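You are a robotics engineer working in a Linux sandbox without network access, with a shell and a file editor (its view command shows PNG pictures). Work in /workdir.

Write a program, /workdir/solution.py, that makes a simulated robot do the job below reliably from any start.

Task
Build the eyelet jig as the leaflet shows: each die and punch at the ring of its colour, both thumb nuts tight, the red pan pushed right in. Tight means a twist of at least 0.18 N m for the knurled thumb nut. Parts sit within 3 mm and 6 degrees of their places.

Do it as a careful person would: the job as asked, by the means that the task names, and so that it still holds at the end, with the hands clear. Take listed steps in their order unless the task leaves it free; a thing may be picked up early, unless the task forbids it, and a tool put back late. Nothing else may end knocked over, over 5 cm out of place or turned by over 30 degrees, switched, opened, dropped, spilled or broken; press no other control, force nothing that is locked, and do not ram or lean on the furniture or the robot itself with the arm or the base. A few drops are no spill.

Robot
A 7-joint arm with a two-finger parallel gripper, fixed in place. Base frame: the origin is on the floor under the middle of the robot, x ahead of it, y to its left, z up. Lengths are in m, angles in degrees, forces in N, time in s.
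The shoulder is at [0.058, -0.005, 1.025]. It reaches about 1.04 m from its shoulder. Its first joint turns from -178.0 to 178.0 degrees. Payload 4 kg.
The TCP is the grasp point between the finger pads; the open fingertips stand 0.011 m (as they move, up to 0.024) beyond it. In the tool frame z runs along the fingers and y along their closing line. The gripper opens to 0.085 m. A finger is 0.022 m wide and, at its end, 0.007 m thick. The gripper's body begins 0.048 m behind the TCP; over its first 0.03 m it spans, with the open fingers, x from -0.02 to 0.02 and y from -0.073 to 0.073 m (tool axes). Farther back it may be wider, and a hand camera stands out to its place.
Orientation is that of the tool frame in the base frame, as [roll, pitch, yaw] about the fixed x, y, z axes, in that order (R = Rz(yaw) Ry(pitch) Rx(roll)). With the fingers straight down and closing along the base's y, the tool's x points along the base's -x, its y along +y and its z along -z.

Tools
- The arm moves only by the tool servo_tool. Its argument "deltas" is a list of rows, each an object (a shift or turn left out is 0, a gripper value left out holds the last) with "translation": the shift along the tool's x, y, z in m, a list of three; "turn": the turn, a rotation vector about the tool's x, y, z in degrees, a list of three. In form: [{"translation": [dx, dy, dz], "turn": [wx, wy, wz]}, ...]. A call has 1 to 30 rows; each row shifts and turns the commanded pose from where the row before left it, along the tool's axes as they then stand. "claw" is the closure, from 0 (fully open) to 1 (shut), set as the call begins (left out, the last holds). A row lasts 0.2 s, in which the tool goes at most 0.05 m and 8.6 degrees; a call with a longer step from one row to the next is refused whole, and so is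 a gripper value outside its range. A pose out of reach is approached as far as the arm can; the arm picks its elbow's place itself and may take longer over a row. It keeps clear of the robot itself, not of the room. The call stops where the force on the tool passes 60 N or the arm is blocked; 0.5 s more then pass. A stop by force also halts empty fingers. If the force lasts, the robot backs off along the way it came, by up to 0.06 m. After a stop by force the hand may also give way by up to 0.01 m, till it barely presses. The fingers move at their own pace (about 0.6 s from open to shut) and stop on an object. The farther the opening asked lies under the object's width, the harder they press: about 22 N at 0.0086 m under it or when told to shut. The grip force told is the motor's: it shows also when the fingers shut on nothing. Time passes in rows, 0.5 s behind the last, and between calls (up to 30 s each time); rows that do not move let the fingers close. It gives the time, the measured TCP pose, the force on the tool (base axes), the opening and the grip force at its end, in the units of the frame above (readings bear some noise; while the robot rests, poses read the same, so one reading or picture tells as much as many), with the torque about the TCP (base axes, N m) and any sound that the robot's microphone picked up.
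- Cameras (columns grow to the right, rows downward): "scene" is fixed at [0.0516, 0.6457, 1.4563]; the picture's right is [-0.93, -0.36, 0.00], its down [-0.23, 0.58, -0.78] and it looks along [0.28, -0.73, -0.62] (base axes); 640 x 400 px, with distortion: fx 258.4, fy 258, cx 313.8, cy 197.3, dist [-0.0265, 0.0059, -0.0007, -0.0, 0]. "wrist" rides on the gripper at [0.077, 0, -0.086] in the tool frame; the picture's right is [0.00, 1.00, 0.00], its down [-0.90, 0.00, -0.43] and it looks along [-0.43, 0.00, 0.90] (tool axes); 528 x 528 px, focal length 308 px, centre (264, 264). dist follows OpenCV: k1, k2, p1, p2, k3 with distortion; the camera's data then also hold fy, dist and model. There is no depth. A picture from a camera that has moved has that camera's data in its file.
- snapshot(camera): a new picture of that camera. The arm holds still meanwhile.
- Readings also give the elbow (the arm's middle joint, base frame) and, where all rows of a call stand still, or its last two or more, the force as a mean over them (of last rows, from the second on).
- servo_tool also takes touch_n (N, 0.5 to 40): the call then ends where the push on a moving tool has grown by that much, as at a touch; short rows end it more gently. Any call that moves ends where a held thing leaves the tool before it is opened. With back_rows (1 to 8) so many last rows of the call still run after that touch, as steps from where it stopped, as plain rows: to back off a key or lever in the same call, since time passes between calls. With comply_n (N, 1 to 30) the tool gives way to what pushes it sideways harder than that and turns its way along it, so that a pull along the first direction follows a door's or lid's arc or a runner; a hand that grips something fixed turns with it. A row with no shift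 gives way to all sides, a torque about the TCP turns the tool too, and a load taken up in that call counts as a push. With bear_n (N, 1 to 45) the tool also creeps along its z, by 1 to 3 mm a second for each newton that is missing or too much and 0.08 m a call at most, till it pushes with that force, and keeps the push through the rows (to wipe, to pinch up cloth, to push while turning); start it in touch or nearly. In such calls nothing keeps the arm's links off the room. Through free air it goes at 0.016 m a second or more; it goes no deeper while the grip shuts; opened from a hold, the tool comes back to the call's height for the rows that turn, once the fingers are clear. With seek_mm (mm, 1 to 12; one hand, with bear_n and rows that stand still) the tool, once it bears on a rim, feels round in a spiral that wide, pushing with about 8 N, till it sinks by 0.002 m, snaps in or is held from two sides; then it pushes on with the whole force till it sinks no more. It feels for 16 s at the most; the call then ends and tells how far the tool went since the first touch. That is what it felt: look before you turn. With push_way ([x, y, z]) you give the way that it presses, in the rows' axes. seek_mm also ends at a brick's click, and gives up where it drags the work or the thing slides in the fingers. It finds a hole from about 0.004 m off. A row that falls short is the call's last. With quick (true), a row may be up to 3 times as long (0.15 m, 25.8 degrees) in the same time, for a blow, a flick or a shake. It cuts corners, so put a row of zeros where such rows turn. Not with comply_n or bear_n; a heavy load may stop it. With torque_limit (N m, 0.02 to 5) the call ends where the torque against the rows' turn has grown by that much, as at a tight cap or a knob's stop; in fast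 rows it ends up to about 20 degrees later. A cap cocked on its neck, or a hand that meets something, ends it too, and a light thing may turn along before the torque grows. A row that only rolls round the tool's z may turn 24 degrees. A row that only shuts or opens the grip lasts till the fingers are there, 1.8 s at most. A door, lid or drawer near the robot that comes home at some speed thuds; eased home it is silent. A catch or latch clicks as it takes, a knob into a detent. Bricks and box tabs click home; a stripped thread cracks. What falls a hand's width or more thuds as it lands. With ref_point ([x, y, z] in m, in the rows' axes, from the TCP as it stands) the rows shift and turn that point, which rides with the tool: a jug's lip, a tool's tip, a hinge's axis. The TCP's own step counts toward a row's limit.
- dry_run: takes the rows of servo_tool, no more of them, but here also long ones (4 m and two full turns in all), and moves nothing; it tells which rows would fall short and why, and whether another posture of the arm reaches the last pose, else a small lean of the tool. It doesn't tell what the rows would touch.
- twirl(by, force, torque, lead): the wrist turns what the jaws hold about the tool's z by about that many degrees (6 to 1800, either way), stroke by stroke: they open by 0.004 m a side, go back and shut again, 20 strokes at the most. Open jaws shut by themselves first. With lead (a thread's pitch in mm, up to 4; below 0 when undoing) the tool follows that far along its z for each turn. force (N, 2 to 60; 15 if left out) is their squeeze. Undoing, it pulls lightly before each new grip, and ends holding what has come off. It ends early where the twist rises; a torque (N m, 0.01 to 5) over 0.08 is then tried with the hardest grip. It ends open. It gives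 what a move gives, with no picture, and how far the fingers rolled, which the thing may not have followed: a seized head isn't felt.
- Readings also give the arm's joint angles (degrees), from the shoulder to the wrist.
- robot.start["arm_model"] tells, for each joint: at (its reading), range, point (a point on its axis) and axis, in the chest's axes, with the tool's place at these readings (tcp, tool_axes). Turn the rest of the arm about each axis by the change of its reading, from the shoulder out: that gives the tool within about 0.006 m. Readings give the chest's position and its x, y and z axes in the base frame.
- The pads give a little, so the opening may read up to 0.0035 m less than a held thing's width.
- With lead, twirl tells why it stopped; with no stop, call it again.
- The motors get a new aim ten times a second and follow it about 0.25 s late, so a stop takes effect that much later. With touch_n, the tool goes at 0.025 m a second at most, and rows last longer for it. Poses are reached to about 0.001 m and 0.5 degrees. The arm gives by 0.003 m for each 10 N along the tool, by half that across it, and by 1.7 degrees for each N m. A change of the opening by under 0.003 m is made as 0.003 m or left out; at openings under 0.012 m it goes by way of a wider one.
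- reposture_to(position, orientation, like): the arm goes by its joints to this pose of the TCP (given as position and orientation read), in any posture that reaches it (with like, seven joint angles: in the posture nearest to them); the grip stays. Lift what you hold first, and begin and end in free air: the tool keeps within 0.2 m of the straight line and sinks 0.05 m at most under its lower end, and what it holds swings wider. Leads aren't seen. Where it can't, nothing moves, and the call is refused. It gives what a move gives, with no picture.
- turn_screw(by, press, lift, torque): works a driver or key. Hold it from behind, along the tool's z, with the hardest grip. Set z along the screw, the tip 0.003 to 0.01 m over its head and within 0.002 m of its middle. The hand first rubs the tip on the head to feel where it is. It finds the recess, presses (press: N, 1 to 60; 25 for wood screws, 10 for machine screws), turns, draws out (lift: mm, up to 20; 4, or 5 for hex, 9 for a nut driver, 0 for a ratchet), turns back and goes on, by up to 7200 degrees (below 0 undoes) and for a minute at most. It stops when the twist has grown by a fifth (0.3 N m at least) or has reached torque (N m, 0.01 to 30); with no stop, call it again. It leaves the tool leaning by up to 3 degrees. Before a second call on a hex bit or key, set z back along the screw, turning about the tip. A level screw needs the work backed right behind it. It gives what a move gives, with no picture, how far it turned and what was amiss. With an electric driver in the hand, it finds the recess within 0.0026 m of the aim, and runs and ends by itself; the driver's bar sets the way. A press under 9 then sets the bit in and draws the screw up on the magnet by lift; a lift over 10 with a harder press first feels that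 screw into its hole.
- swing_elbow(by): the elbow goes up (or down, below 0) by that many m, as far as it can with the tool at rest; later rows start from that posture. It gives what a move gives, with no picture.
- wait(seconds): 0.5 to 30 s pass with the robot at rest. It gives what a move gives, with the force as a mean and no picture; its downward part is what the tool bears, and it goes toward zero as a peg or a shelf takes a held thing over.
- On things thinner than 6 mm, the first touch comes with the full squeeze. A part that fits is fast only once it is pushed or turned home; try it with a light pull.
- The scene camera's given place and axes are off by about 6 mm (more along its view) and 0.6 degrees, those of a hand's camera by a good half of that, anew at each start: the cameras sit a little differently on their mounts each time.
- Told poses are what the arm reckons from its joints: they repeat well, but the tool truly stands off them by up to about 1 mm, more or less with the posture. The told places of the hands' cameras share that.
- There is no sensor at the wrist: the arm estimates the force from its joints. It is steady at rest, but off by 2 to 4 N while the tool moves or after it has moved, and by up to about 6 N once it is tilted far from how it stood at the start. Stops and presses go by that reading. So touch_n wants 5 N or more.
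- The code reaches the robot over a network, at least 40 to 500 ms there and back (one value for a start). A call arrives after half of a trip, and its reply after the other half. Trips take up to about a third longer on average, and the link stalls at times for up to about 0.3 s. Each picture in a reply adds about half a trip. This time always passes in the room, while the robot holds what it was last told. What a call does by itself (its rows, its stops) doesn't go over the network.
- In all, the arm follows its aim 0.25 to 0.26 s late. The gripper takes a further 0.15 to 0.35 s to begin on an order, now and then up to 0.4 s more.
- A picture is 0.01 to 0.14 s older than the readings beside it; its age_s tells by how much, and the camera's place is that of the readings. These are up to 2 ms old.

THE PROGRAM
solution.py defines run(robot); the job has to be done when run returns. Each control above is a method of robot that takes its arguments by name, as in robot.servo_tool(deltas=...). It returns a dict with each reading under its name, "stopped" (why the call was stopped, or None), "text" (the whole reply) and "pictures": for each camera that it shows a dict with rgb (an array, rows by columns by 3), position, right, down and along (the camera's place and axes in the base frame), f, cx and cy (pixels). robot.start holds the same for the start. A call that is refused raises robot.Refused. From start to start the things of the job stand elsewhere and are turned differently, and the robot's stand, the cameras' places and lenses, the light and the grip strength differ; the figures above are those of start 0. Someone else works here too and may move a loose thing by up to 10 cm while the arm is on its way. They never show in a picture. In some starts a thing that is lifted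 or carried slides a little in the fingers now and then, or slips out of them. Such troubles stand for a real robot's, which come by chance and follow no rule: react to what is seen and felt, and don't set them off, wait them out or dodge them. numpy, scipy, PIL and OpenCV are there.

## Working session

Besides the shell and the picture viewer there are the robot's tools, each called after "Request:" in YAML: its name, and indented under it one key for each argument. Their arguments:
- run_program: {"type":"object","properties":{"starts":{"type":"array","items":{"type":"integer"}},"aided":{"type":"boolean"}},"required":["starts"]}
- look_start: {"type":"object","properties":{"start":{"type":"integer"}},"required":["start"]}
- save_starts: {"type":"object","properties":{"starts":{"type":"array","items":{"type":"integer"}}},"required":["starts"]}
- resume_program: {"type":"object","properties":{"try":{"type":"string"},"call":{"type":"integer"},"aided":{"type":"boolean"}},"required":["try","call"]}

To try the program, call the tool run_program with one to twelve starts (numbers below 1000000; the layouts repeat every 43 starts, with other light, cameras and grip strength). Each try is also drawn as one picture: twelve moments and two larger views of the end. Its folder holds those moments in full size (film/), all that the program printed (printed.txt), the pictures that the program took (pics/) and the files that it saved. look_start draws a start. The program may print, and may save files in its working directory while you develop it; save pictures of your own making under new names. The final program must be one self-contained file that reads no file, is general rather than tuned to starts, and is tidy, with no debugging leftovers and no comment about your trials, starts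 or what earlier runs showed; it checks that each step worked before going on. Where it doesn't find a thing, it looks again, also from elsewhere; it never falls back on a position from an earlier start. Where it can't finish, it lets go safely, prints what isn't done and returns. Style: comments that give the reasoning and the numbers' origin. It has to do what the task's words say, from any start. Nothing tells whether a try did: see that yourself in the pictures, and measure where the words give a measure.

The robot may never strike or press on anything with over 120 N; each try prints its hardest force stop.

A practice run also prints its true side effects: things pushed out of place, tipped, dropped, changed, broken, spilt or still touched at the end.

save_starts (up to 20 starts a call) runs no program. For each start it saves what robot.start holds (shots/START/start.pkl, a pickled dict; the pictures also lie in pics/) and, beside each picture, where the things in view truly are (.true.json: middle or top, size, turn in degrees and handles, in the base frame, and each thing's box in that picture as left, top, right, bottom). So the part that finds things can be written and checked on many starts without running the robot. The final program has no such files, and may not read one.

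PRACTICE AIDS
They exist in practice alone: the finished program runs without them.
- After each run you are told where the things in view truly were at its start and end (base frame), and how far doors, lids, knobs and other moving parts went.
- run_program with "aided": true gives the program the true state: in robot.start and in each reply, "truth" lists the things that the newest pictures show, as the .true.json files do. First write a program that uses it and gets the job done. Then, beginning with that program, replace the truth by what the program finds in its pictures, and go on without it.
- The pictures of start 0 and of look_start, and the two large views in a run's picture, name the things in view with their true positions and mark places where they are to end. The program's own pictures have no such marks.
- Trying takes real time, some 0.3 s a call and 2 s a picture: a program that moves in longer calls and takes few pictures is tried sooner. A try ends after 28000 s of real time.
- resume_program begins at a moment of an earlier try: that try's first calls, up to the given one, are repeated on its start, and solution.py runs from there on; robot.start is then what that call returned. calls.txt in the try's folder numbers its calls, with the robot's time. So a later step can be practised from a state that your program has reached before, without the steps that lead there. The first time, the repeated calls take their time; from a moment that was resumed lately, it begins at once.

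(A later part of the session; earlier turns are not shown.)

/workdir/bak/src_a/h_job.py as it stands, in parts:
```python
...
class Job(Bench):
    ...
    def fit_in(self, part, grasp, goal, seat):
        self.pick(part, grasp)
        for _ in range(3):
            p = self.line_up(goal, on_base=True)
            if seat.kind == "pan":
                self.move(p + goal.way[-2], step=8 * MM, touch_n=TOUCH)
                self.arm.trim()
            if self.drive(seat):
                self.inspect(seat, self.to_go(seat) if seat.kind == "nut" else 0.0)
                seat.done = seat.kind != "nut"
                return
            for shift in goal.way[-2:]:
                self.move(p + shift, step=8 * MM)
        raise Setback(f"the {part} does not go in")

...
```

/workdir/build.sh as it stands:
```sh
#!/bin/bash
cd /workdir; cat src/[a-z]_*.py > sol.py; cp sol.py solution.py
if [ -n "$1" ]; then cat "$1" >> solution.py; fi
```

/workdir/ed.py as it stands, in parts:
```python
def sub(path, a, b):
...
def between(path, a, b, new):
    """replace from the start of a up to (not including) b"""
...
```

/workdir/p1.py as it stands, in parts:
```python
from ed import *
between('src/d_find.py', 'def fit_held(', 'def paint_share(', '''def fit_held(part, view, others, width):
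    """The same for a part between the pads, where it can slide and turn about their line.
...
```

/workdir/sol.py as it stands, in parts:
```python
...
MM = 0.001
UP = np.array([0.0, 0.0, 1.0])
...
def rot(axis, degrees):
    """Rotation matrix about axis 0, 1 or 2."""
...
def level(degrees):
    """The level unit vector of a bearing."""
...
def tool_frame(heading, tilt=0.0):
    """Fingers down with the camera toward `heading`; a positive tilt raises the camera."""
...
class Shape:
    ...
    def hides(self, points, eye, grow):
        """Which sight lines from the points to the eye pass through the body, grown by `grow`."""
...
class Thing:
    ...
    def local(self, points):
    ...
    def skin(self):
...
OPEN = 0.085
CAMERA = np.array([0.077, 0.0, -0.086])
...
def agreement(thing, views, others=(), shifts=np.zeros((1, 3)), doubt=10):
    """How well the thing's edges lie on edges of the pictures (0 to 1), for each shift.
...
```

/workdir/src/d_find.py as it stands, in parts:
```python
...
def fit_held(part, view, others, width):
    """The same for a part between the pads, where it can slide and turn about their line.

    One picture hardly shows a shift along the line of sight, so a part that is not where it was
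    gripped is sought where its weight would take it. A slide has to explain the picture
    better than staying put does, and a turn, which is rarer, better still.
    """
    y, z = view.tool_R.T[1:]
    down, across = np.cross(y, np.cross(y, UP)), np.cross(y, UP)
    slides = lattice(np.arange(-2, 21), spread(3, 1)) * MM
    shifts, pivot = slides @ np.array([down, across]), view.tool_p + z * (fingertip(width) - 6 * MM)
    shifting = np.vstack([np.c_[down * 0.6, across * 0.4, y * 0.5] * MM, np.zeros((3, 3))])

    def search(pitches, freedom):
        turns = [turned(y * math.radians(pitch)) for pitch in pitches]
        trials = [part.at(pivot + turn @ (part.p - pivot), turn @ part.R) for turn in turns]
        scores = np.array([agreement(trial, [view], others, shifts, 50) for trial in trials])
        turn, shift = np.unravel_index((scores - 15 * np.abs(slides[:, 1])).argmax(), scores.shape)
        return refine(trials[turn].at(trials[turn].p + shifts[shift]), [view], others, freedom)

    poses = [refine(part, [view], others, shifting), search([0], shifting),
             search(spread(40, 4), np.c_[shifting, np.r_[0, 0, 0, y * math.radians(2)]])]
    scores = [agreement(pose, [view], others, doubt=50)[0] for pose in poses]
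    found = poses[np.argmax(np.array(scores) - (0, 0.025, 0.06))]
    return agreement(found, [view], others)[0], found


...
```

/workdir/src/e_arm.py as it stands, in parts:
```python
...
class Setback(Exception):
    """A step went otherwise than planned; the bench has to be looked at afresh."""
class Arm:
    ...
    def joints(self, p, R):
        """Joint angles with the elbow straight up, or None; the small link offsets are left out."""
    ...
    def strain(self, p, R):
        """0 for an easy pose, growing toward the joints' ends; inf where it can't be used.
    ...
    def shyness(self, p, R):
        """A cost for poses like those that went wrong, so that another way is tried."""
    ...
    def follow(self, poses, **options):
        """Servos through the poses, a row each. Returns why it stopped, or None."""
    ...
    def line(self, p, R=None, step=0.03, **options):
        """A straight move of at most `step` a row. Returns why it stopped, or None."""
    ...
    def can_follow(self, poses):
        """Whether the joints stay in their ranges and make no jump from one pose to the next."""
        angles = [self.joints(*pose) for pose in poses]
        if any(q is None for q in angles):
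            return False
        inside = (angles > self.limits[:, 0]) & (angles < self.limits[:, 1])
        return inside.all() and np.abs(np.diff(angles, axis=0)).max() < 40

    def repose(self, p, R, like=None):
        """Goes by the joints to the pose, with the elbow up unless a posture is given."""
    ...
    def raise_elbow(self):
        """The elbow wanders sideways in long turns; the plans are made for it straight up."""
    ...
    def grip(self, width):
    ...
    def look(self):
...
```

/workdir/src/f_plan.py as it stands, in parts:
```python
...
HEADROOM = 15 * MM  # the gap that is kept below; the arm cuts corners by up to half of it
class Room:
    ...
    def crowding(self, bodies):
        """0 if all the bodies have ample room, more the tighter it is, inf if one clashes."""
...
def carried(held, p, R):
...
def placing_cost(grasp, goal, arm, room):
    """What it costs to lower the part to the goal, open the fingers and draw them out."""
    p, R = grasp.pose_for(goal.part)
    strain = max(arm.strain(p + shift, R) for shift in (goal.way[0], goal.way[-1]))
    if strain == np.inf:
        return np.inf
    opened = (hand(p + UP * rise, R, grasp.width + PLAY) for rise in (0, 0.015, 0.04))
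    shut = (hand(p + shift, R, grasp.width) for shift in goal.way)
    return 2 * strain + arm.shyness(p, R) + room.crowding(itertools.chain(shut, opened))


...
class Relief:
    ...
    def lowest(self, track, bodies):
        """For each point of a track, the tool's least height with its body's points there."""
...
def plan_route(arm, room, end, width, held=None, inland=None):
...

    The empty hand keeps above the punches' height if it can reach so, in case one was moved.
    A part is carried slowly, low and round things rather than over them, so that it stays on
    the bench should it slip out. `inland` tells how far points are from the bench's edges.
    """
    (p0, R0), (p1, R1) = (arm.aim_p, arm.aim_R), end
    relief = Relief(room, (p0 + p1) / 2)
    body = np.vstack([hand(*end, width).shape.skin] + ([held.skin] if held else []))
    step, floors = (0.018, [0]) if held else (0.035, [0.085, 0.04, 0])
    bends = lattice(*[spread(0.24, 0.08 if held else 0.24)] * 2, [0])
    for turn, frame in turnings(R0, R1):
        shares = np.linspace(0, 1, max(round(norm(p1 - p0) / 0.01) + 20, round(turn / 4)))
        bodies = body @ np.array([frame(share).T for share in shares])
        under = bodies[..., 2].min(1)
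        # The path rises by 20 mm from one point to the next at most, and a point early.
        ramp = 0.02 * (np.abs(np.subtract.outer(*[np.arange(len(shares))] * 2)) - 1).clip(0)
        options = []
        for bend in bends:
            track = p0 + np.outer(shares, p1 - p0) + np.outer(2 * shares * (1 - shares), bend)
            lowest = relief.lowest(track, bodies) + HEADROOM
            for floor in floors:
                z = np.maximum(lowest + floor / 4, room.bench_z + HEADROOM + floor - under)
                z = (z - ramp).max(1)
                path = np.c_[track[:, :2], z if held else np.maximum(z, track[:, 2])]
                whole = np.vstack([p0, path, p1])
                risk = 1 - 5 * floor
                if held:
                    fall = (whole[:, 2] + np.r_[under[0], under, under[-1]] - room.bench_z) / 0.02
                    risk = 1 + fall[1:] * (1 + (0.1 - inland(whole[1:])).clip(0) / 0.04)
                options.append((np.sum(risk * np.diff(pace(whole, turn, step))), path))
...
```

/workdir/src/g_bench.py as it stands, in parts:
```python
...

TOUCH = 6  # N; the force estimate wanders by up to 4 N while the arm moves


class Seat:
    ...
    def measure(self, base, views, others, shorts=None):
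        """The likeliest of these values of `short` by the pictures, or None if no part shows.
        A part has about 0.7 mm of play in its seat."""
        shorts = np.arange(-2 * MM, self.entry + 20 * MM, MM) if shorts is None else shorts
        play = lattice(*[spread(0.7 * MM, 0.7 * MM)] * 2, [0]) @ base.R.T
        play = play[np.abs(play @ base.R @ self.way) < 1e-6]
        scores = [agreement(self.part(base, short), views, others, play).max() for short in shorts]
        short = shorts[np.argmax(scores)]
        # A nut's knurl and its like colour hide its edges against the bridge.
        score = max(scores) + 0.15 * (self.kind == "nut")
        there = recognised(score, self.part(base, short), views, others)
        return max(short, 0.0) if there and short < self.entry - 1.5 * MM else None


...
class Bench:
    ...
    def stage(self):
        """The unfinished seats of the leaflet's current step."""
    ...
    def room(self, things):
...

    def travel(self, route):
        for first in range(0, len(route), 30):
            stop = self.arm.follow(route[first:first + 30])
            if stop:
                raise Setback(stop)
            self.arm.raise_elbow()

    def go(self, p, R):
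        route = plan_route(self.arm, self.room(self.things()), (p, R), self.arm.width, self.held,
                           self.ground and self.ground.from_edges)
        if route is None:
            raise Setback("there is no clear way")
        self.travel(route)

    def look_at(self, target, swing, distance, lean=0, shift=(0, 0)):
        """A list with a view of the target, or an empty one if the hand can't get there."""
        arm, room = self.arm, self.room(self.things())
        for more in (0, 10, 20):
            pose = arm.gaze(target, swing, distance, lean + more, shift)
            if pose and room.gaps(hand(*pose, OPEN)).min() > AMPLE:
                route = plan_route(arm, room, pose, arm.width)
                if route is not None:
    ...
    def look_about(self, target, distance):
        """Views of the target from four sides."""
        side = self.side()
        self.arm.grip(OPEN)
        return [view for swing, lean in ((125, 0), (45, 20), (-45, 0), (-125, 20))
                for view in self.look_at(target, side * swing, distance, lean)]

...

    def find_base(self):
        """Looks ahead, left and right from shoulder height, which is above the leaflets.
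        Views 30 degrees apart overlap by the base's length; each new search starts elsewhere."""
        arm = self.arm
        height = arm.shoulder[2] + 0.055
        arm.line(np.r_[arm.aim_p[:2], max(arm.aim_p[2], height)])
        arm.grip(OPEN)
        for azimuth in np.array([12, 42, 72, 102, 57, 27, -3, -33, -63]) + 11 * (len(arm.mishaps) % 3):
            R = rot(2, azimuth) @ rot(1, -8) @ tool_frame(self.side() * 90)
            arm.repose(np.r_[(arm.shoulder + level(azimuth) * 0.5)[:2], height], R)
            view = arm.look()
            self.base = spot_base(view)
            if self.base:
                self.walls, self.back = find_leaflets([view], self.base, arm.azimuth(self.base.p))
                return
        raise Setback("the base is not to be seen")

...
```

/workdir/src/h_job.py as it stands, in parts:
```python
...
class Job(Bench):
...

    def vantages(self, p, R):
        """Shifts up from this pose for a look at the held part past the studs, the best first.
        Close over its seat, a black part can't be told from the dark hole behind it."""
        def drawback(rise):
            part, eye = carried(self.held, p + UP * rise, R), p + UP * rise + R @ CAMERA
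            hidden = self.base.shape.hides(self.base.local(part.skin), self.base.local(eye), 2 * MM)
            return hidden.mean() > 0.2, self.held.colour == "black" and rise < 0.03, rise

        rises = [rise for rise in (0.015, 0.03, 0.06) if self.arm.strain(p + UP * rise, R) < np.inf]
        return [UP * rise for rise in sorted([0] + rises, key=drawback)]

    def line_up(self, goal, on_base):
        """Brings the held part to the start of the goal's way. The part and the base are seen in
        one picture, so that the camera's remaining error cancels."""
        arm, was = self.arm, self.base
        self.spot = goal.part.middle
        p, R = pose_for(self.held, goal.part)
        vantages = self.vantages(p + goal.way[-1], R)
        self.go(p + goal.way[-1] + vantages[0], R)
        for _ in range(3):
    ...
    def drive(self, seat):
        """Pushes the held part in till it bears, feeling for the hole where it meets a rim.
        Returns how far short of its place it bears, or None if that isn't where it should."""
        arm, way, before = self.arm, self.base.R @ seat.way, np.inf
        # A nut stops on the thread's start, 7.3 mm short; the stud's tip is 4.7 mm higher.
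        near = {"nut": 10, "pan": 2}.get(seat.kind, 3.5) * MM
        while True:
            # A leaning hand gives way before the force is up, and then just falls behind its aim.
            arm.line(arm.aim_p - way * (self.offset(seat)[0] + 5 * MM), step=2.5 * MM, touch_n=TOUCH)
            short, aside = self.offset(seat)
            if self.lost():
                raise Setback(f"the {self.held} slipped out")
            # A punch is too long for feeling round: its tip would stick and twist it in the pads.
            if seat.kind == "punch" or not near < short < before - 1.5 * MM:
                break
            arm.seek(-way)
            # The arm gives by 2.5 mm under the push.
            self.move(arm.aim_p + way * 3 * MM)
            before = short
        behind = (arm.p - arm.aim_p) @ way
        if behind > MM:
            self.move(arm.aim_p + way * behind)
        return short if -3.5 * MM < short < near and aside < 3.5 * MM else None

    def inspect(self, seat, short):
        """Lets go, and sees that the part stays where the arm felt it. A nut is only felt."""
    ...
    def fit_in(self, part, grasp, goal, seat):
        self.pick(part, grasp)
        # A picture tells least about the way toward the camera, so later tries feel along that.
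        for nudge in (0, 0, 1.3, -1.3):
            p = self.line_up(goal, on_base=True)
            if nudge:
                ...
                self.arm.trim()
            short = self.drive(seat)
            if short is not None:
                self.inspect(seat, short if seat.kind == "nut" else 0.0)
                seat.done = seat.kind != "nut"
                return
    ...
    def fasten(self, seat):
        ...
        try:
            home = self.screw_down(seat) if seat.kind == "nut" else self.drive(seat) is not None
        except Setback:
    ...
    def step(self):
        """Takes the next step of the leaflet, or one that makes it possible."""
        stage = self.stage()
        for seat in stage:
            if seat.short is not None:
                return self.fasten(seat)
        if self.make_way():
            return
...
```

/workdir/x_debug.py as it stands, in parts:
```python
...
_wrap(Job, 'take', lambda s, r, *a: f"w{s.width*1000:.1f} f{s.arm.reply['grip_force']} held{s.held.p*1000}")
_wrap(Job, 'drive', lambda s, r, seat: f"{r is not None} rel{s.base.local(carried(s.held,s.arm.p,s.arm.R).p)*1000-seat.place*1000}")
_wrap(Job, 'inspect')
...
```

```bash
cd /workdir && cat > p2.py <<'EOF'
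from ed import *
sub('src/d_find.py','''    scores = [agreement(pose, [view], others, doubt=50)[0] for pose in poses]
    found = poses[np.argmax(np.array(scores) - (0, 0.025, 0.06))]
''','''    steady, slid, swung = (agreement(pose, [view], others, doubt=50)[0] for pose in poses)
    found = poses[2 if swung > max(steady, slid) + 0.05 else int(slid > steady + 0.05)]
''')
sub('src/d_find.py','''A slide has to explain the picture
    better than staying put does, and a turn, which is rarer, better still.''','''A slide has to explain the picture
    clearly better than staying put does, and a turn clearly better than either.''')
sub('src/d_find.py','down * 0.6, across * 0.4, y * 0.5','down * 0.6, across * 0.6, y * 0.5')
# routes
sub('src/f_plan.py','''    step, floors = (0.018, [0]) if held else (0.035, [0.085, 0.04, 0])
''','''    step, floors = (0.018, [0]) if held else (0.035, [0.085, 0.04, 0])
    # A long part can slide further down in the pads than a short one before it is out of them.
    headroom = HEADROOM + (np.ptp(carried(held, *end).skin[:, 2]) / 5 if held else 0)
''')
sub('src/f_plan.py','relief.lowest(track, bodies) + HEADROOM','relief.lowest(track, bodies) + headroom')
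sub('src/f_plan.py','room.bench_z + HEADROOM + floor - under','room.bench_z + headroom + floor - under')
sub('src/f_plan.py','''    strain = max(arm.strain(p + shift, R) for shift in (goal.way[0], goal.way[-1]))
    if strain == np.inf:
        return np.inf
''','''    strain = max(arm.strain(p + shift, R) for shift in (goal.way[0], goal.way[-1]))
    # The nearer the hand is to level, the less its camera sees of the place.
    lean = math.degrees(math.acos(min(-R[2, 2], 1.0)))
    if strain == np.inf or lean > 66:
        return np.inf
''')
sub('src/f_plan.py','''    return 2 * strain + arm.shyness(p, R) + room.crowding(itertools.chain(shut, opened))''',
'''    return (2 * strain + (max(lean - 30, 0) / 15) ** 2 + arm.shyness(p, R)
            + room.crowding(itertools.chain(shut, opened)))''')
# wrist posture
sub('src/e_arm.py','''        """Whether the joints stay in their ranges and make no jump from one pose to the next."""''',
'''        """Whether the joints stay in their ranges, make no jump, and keep the wrist bent."""''')
sub('src/e_arm.py','''        return inside.all() and np.abs(np.diff(angles, axis=0)).max() < 40
''','''        bends = np.array(angles)[:, 5]
        return (inside.all() and np.abs(np.diff(angles, axis=0)).max() < 40
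                and bends.min() > min(bends[0] - 5, bends[-1] - 5, 15))

    def astray(self):
        """Whether the wrist has flipped to the mirror image of the posture that plans are made for."""
        q = self.joints(self.p, self.R)
        return q is not None and np.abs(q - self.reply["joint angles"])[4:].max() > 100
''')
between('src/g_bench.py','    def travel(self, route):','    def go(self','''    def travel(self, route):
        """Follows a route. A wandering elbow could take a nearly straight wrist past straight, so
        the elbow is then put right more often."""
        arm = self.arm
        rows = 30 if all(arm.joints(*pose)[5] > 27 for pose in route) else 10
        for first in range(0, len(route), rows):
            stop = arm.follow(route[first:first + rows])
            if stop:
                raise Setback(stop)
            arm.raise_elbow()

    def rise(self, azimuth):
        """Goes up to shoulder height, which is above the leaflets, and there by the joints to a
        pose that looks down on the bench."""
        arm = self.arm
        height = arm.shoulder[2] + 0.055
        arm.line(np.r_[arm.aim_p[:2], max(arm.aim_p[2], height)])
        R = rot(2, azimuth) @ rot(1, -8) @ tool_frame(self.side() * 90)
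        arm.repose(np.r_[(arm.shoulder + level(azimuth) * 0.5)[:2], height], R)

''')
between('src/g_bench.py','    def find_base(self):','            view = arm.look()','''    def find_base(self):
        """Looks ahead, left and right. Views 30 degrees apart overlap by the base's length; each
        new search starts elsewhere."""
        arm = self.arm
        arm.grip(OPEN)
        for azimuth in np.array([12, 42, 72, 102, 57, 27, -3, -33, -63]) + 11 * (len(arm.mishaps) % 3):
            self.rise(azimuth)
''')
sub('src/g_bench.py','''        side = self.side()
        self.arm.grip(OPEN)
''','''        if self.arm.astray():
            self.rise(self.arm.azimuth(target))
        side = self.side()
        self.arm.grip(OPEN)
''')
sub('src/h_job.py','''        stage = self.stage()
        for seat in stage:
''','''        stage = self.stage()
        if self.arm.astray():
            self.rise(self.arm.azimuth(self.arm.p))
        for seat in stage:
''')
between('src/h_job.py','    def vantages(self','    def line_up(','''    def vantages(self, p, R):
        """Shifts up from this pose for a look at the held part past the studs, the best first.

        They leave room for a slide in the pads. Close over its seat, a black part can't be told
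        from the dark hole behind it.
        """
        least = 0.03 if self.held.kind == "punch" or self.held.colour == "black" else 0.012

        def drawback(rise):
            part, eye = carried(self.held, p + UP * rise, R), p + UP * rise + R @ CAMERA
            hidden = self.base.shape.hides(self.base.local(part.skin), self.base.local(eye), 2 * MM)
            return hidden.mean() > 0.2, rise < least and self.held.kind != "pan", rise

        rises = [rise for rise in (0.012, 0.03, 0.06) if self.arm.strain(p + UP * rise, R) < np.inf]
        return [UP * rise for rise in sorted([0] + rises, key=drawback)]

''')
sub('src/h_job.py','''        Returns how far short of its place it bears, or None if that isn't where it should."""''',
'''        True if it bears where it should, give or take a slide that the pictures misjudged."""''')
sub('src/h_job.py','''        # A nut stops on the thread's start, 7.3 mm short; the stud's tip is 4.7 mm higher.
        near = {"nut": 10, "pan": 2}.get(seat.kind, 3.5) * MM
''','''        # A nut stops on the thread's start; the stud's tip is 4.7 mm higher.
        near = {"nut": THREAD + 2.7 * MM, "pan": 2 * MM}.get(seat.kind, 3.5 * MM)
''')
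sub('src/h_job.py','''        return short if -3.5 * MM < short < near and aside < 3.5 * MM else None
''','''        # What is this far in drops home by itself when it is let go.
        enough = near if seat.kind in ("nut", "pan") else 7 * MM
        return -7 * MM < short < enough and aside < 3.5 * MM
''')
sub('src/h_job.py','''            short = self.drive(seat)
            if short is not None:
                self.inspect(seat, short if seat.kind == "nut" else 0.0)
''','''            if self.drive(seat):
                self.inspect(seat, THREAD if seat.kind == "nut" else 0.0)
''')
sub('src/h_job.py','self.drive(seat) is not None','self.drive(seat)')
sub('src/g_bench.py','''TOUCH = 6  # N; the force estimate wanders by up to 4 N while the arm moves
''','''TOUCH = 6  # N; the force estimate wanders by up to 4 N while the arm moves
THREAD = 7.3 * MM  # how far above the bridge a nut's thread first meets the stud's
''')
sub('src/g_bench.py','''        return max(short, 0.0) if there and short < self.entry - 1.5 * MM else None
''','''        if not there or short > self.entry - 1.5 * MM:
            return None
        return THREAD if self.kind == "nut" else max(short, 0.0)
''')
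sub('x_debug.py','{r is not None} rel','{r} rel')
EOF
python3 p2.py && ./build.sh x_debug.py; OMP_NUM_THREADS=1 python3 t19.py 'runs/02[123]*' | sed 's/  */ /g'; cat t14.py
```

```text
021_start47 24 pan true t 4 old [-0.9 -2. -9. ] 12 0.55 new [ 0.1 -1.2 -5.8] 12 0.5
021_start50 24 pan true t 0 old [ 6.4 2.2 -25.3] 40 0.5 new [-2. -0.3 -0.7] 0 0.47
021_start50 32 brass die true t 180 old [-0.4 0.1 0.2] 180 0.59 new [0.6 0.2 1.8] 174 0.68
021_start50 40 brass die true t 179 old [-0.7 0.9 -0.1] 180 0.62 new [-0.4 0.2 0.9] 174 0.71
021_start50 92 black punch true t 14 old [-1.3 1.5 -3.1] 13 0.58 new [ 2.5 -2.3 -4.8] 0 0.3
021_start50 93 black punch true t 1 old [-0.9 1. -2.5] 0 0.54 new [ 0.8 -0.9 -3. ] 6 0.56
021_start59 35 brass die true t 105 old [ 0. -0.2 -0.1] 109 0.71 new [0.4 0.1 0.1] 105 0.61
021_start69 73 nut true t 2 old [-0.2 -0.5 2.3] 2 0.68 new [-0.3 0.1 1.7] 0 0.64
021_start69 89 black punch true t 2 old [0.4 3.5 0.8] 3 0.81 new [ 0.3 0.6 -1.4] 0 0.75
022_start56 38 brass die true t 2 old [ 0.5 -0.6 -0.9] 0 0.77 new [ 0.4 -0.2 -1.1] 7 0.84
022_start74 19 pan true t 0 old [-0.4 1.2 -0.7] 4 0.79 new [0.5 0.8 0.2] 0 0.79
022_start74 27 brass die true t 105 old [-0. -0.3 -0.2] 110 0.69 new [ 1.1 -0.4 -1.5] 105 0.64
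023_start100 60 brass punch true t 55 old [ -4.1 -11.8 -2. ] 31 0.6 new [ -3.8 -11.1 -3.6] 31 0.6
023_start124 75 brass punch true t 3 old [ 0.4 9.7 -0.9] 14 0.74 new [-1.2 2.7 -5. ] 0 0.72
023_start94 54 brass punch true t 0 old [ 1.9 -1.1 -0.7] 3 0.73 new [ 0.6 0. -1.3] 0 0.67
023_start96 80 brass punch true t 1 old [-0.1 -0.4 -0.7] 0 0.64 new [ 0.4 0.6 -1. ] 3 0.67
346 [0.84 0.83 0.65 0.67 0.3 0.3 ] [1.73 1.68 1.64 1.72 2.37 2.59]
# t14.py run state : offline dry run from a logged state; prints plans and route statistics
from t12 import *
def restore(D,n):
    d=pickle.load(open(f'{D}/state{n}.pk','rb')); a=Arm.__new__(Arm); a.__dict__.update(d['arm']); a.mishaps=[]; j=Job(a)
    j.base=Thing(*d['base']); j.loose=[Thing(*t) for t in d['loose']]; j.back=d['back']; j.walls=[slab(*w) for w in d['walls']]
    for s,x in zip(j.seats,d['seats']): s.__dict__.update(x)
    g=pickle.load(open(f'{D}/ground.pk','rb')); j.ground=Ground.__new__(Ground); c=Chart.__new__(Chart); c.__dict__.update(g['chart']); j.ground.__dict__.update(g,chart=c); j.ground.skin=c.cells[j.ground.room<0]+UP*.03
    return j
def states(D): return sorted(int(f.split('state')[1][:-3]) for f in glob.glob(D+'/state*.pk'))
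def dry(j):
    log=[]; patch(j,log); a=j.arm; tr=j.travel; R=[]
    def travel(route):
        if route:
            room=j.room(j.things()); b=lambda P:[hand(*P,a.width)]+([carried(j.held,*P)] if j.held else [])
            g=[min(room.gaps(x).min() for x in b(P)) for P in route]; P=[(a.aim_p,a.aim_R)]+route
            st=max(norm(x[0]-y[0]) for x,y in zip(P,P[1:])); tn=max(np.degrees(norm(turn_of(x[1].T@y[1]))) for x,y in zip(P,P[1:]))
            assert st<.05 and tn<8.6,(st,tn)
            s=f"n{len(route)} g{min(g)*1000:.0f}"
            if j.held: h=np.array([carried(j.held,*P).skin[:,2].min()-j.base.p[2] for P in route])*1000; s+=f" hi{(h>40).sum()} max{h.max():.0f}"
            R.append(s)
        tr(route)
    j.travel=travel
    try:
        for k in range(25):
            if not j.stage(): break
            t=time.time(); R.clear(); j.step(); log[-1]+=f" {R} {time.time()-t:.0f}s".replace("'",'')
    except Setback as e: log.append(f'  SETBACK {e}')
    return log
if __name__=='__main__':
    D=rundir(sys.argv[1]); j=restore(D,states(D)[int(sys.argv[2])]); print('\n'.join(dry(j)))
```

```bash
cd /workdir && sed -i 's/max(steady, slid) + 0.05 else/max(steady, slid) + 0.065 else/' src/d_find.py && ./build.sh x_debug.py; cat t12.py; export OMP_NUM_THREADS=1; python3 t14.py 124 -1
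```

```text
# offline dry run of the decision logic on the datasets
from dev import *
import sys,time,sol,re
class FR:
    def __init__(s,st): s.start=st
def fake(D):
    F=pickle.load(open(D+'/found.pk','rb')); V,th,z,T=scene(D)
    st=pickle.load(open('shots/%d/start.pkl'%(int(D.split('start')[1])%43),'rb'))
    j=Job(Arm(FR(st))); j.base=F['things'][0]; j.loose=F['things'][1:]; j.walls=F['L']; j.back=F['back']
    j.ground=Ground(V,j.base.p,j.back,j.things()+j.walls[1:])
    j.arm.aim_p=j.arm.p=j.base.p+[-.1,0,.25]; j.arm.aim_R=j.arm.R=tool_frame(90)
    return j
def desc(j,g,p,R):
    a=j.arm; return f"h{wrap(bearing(R[:,0])-a.azimuth(p)):.0f} t{np.degrees(np.arcsin(R[2,0])):.0f} r{norm((p-a.shoulder)[:2]):.2f} s{a.strain(p,R):.1f}"
def patch(j,log):
    a=j.arm
    def travel(route):
        if route: a.aim_p,a.aim_R=a.p,a.R=route[-1]
    j.travel=travel
    def pick(part,g):
        j.go(g.p-g.R[:,2]*HOVER,g.R); room=j.room(j.things(part)); j.loose.remove(part); j.held=g.held; a.width=j.width=g.width
        a.aim_p=a.p=g.p+UP*LIFT; j.g=g
        log.append(f"  {str(part):12s}{part.tilt:4.0f} {desc(j,g,g.p,g.R)} c{g.cost:.1f} gap{room.gaps(hand(g.p,g.R,g.width+PLAY))[1:].min()*1000:.0f}")
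    def carry(goal):
        p,R=j.g.pose_for(goal.part); j.go(p+goal.way[-1],R); j.held=None; a.aim_p=a.p=p+UP*.055; a.width=j.g.width+PLAY
        log[-1]+=f" -> {desc(j,j.g,p,R)} gap{j.room(j.things()).gaps(hand(p,R,a.width))[1:].min()*1000:.0f}"
    def put_down(goal): carry(goal); g=goal.part; m=at_rest(g.kind,g.colour,68); Rz=rot(2,g.yaw); j.loose.append(g if abs(g.tilt-105)>1 else m.at(np.r_[g.middle[:2],j.base.p[2]]+Rz@m.p,Rz@m.R)); log[-1]+=f" ASIDE tilt{goal.part.tilt:.0f} c{goal.cost:.1f}"
    def fit_in(part,g,goal,seat): pick(part,g); carry(goal); seat.short=0; seat.done=True
    def slide(site,g):
        j.go(g.p-g.R[:,2]*HOVER,g.R); log.append(f"  SLIDE {(site.p-j.base.p)[:2]*1000} {wrap(site.yaw-j.base.yaw):.0f} c{g.cost:.1f}"); j.base=site
        p,R=g.pose_for(site); a.aim_p=a.p=p+UP*.055; a.aim_R=a.R=R
    j.pick,j.put_down,j.fit_in,j.slide=pick,put_down,fit_in,slide
if __name__=='__main__':
  for D in dataset()[int(sys.argv[1]):int(sys.argv[2])]:
    j=fake(D); log=[]; patch(j,log); t0=time.time()
    try:
        for k in range(25):
            if not j.stage(): break
            t=time.time(); j.step(); log[-1]+=f" {time.time()-t:.0f}s"
    except Setback as e: log.append(f'  SETBACK {e}')
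    print(D,int(D.split('start')[1])%43,len(j.loose),round(time.time()-t0)); print('\n'.join(l for l in log if len(sys.argv)>3 or 'ASIDE' in l or 'SL' in l or 'SETB' in l),flush=True)
  brass punch   84 h63 t-38 r0.55 s0.0 c6.1 gap19 -> h-98 t46 r0.60 s0.0 gap8 [n14 g33, n37 g7 hi14 max110] 2s
```

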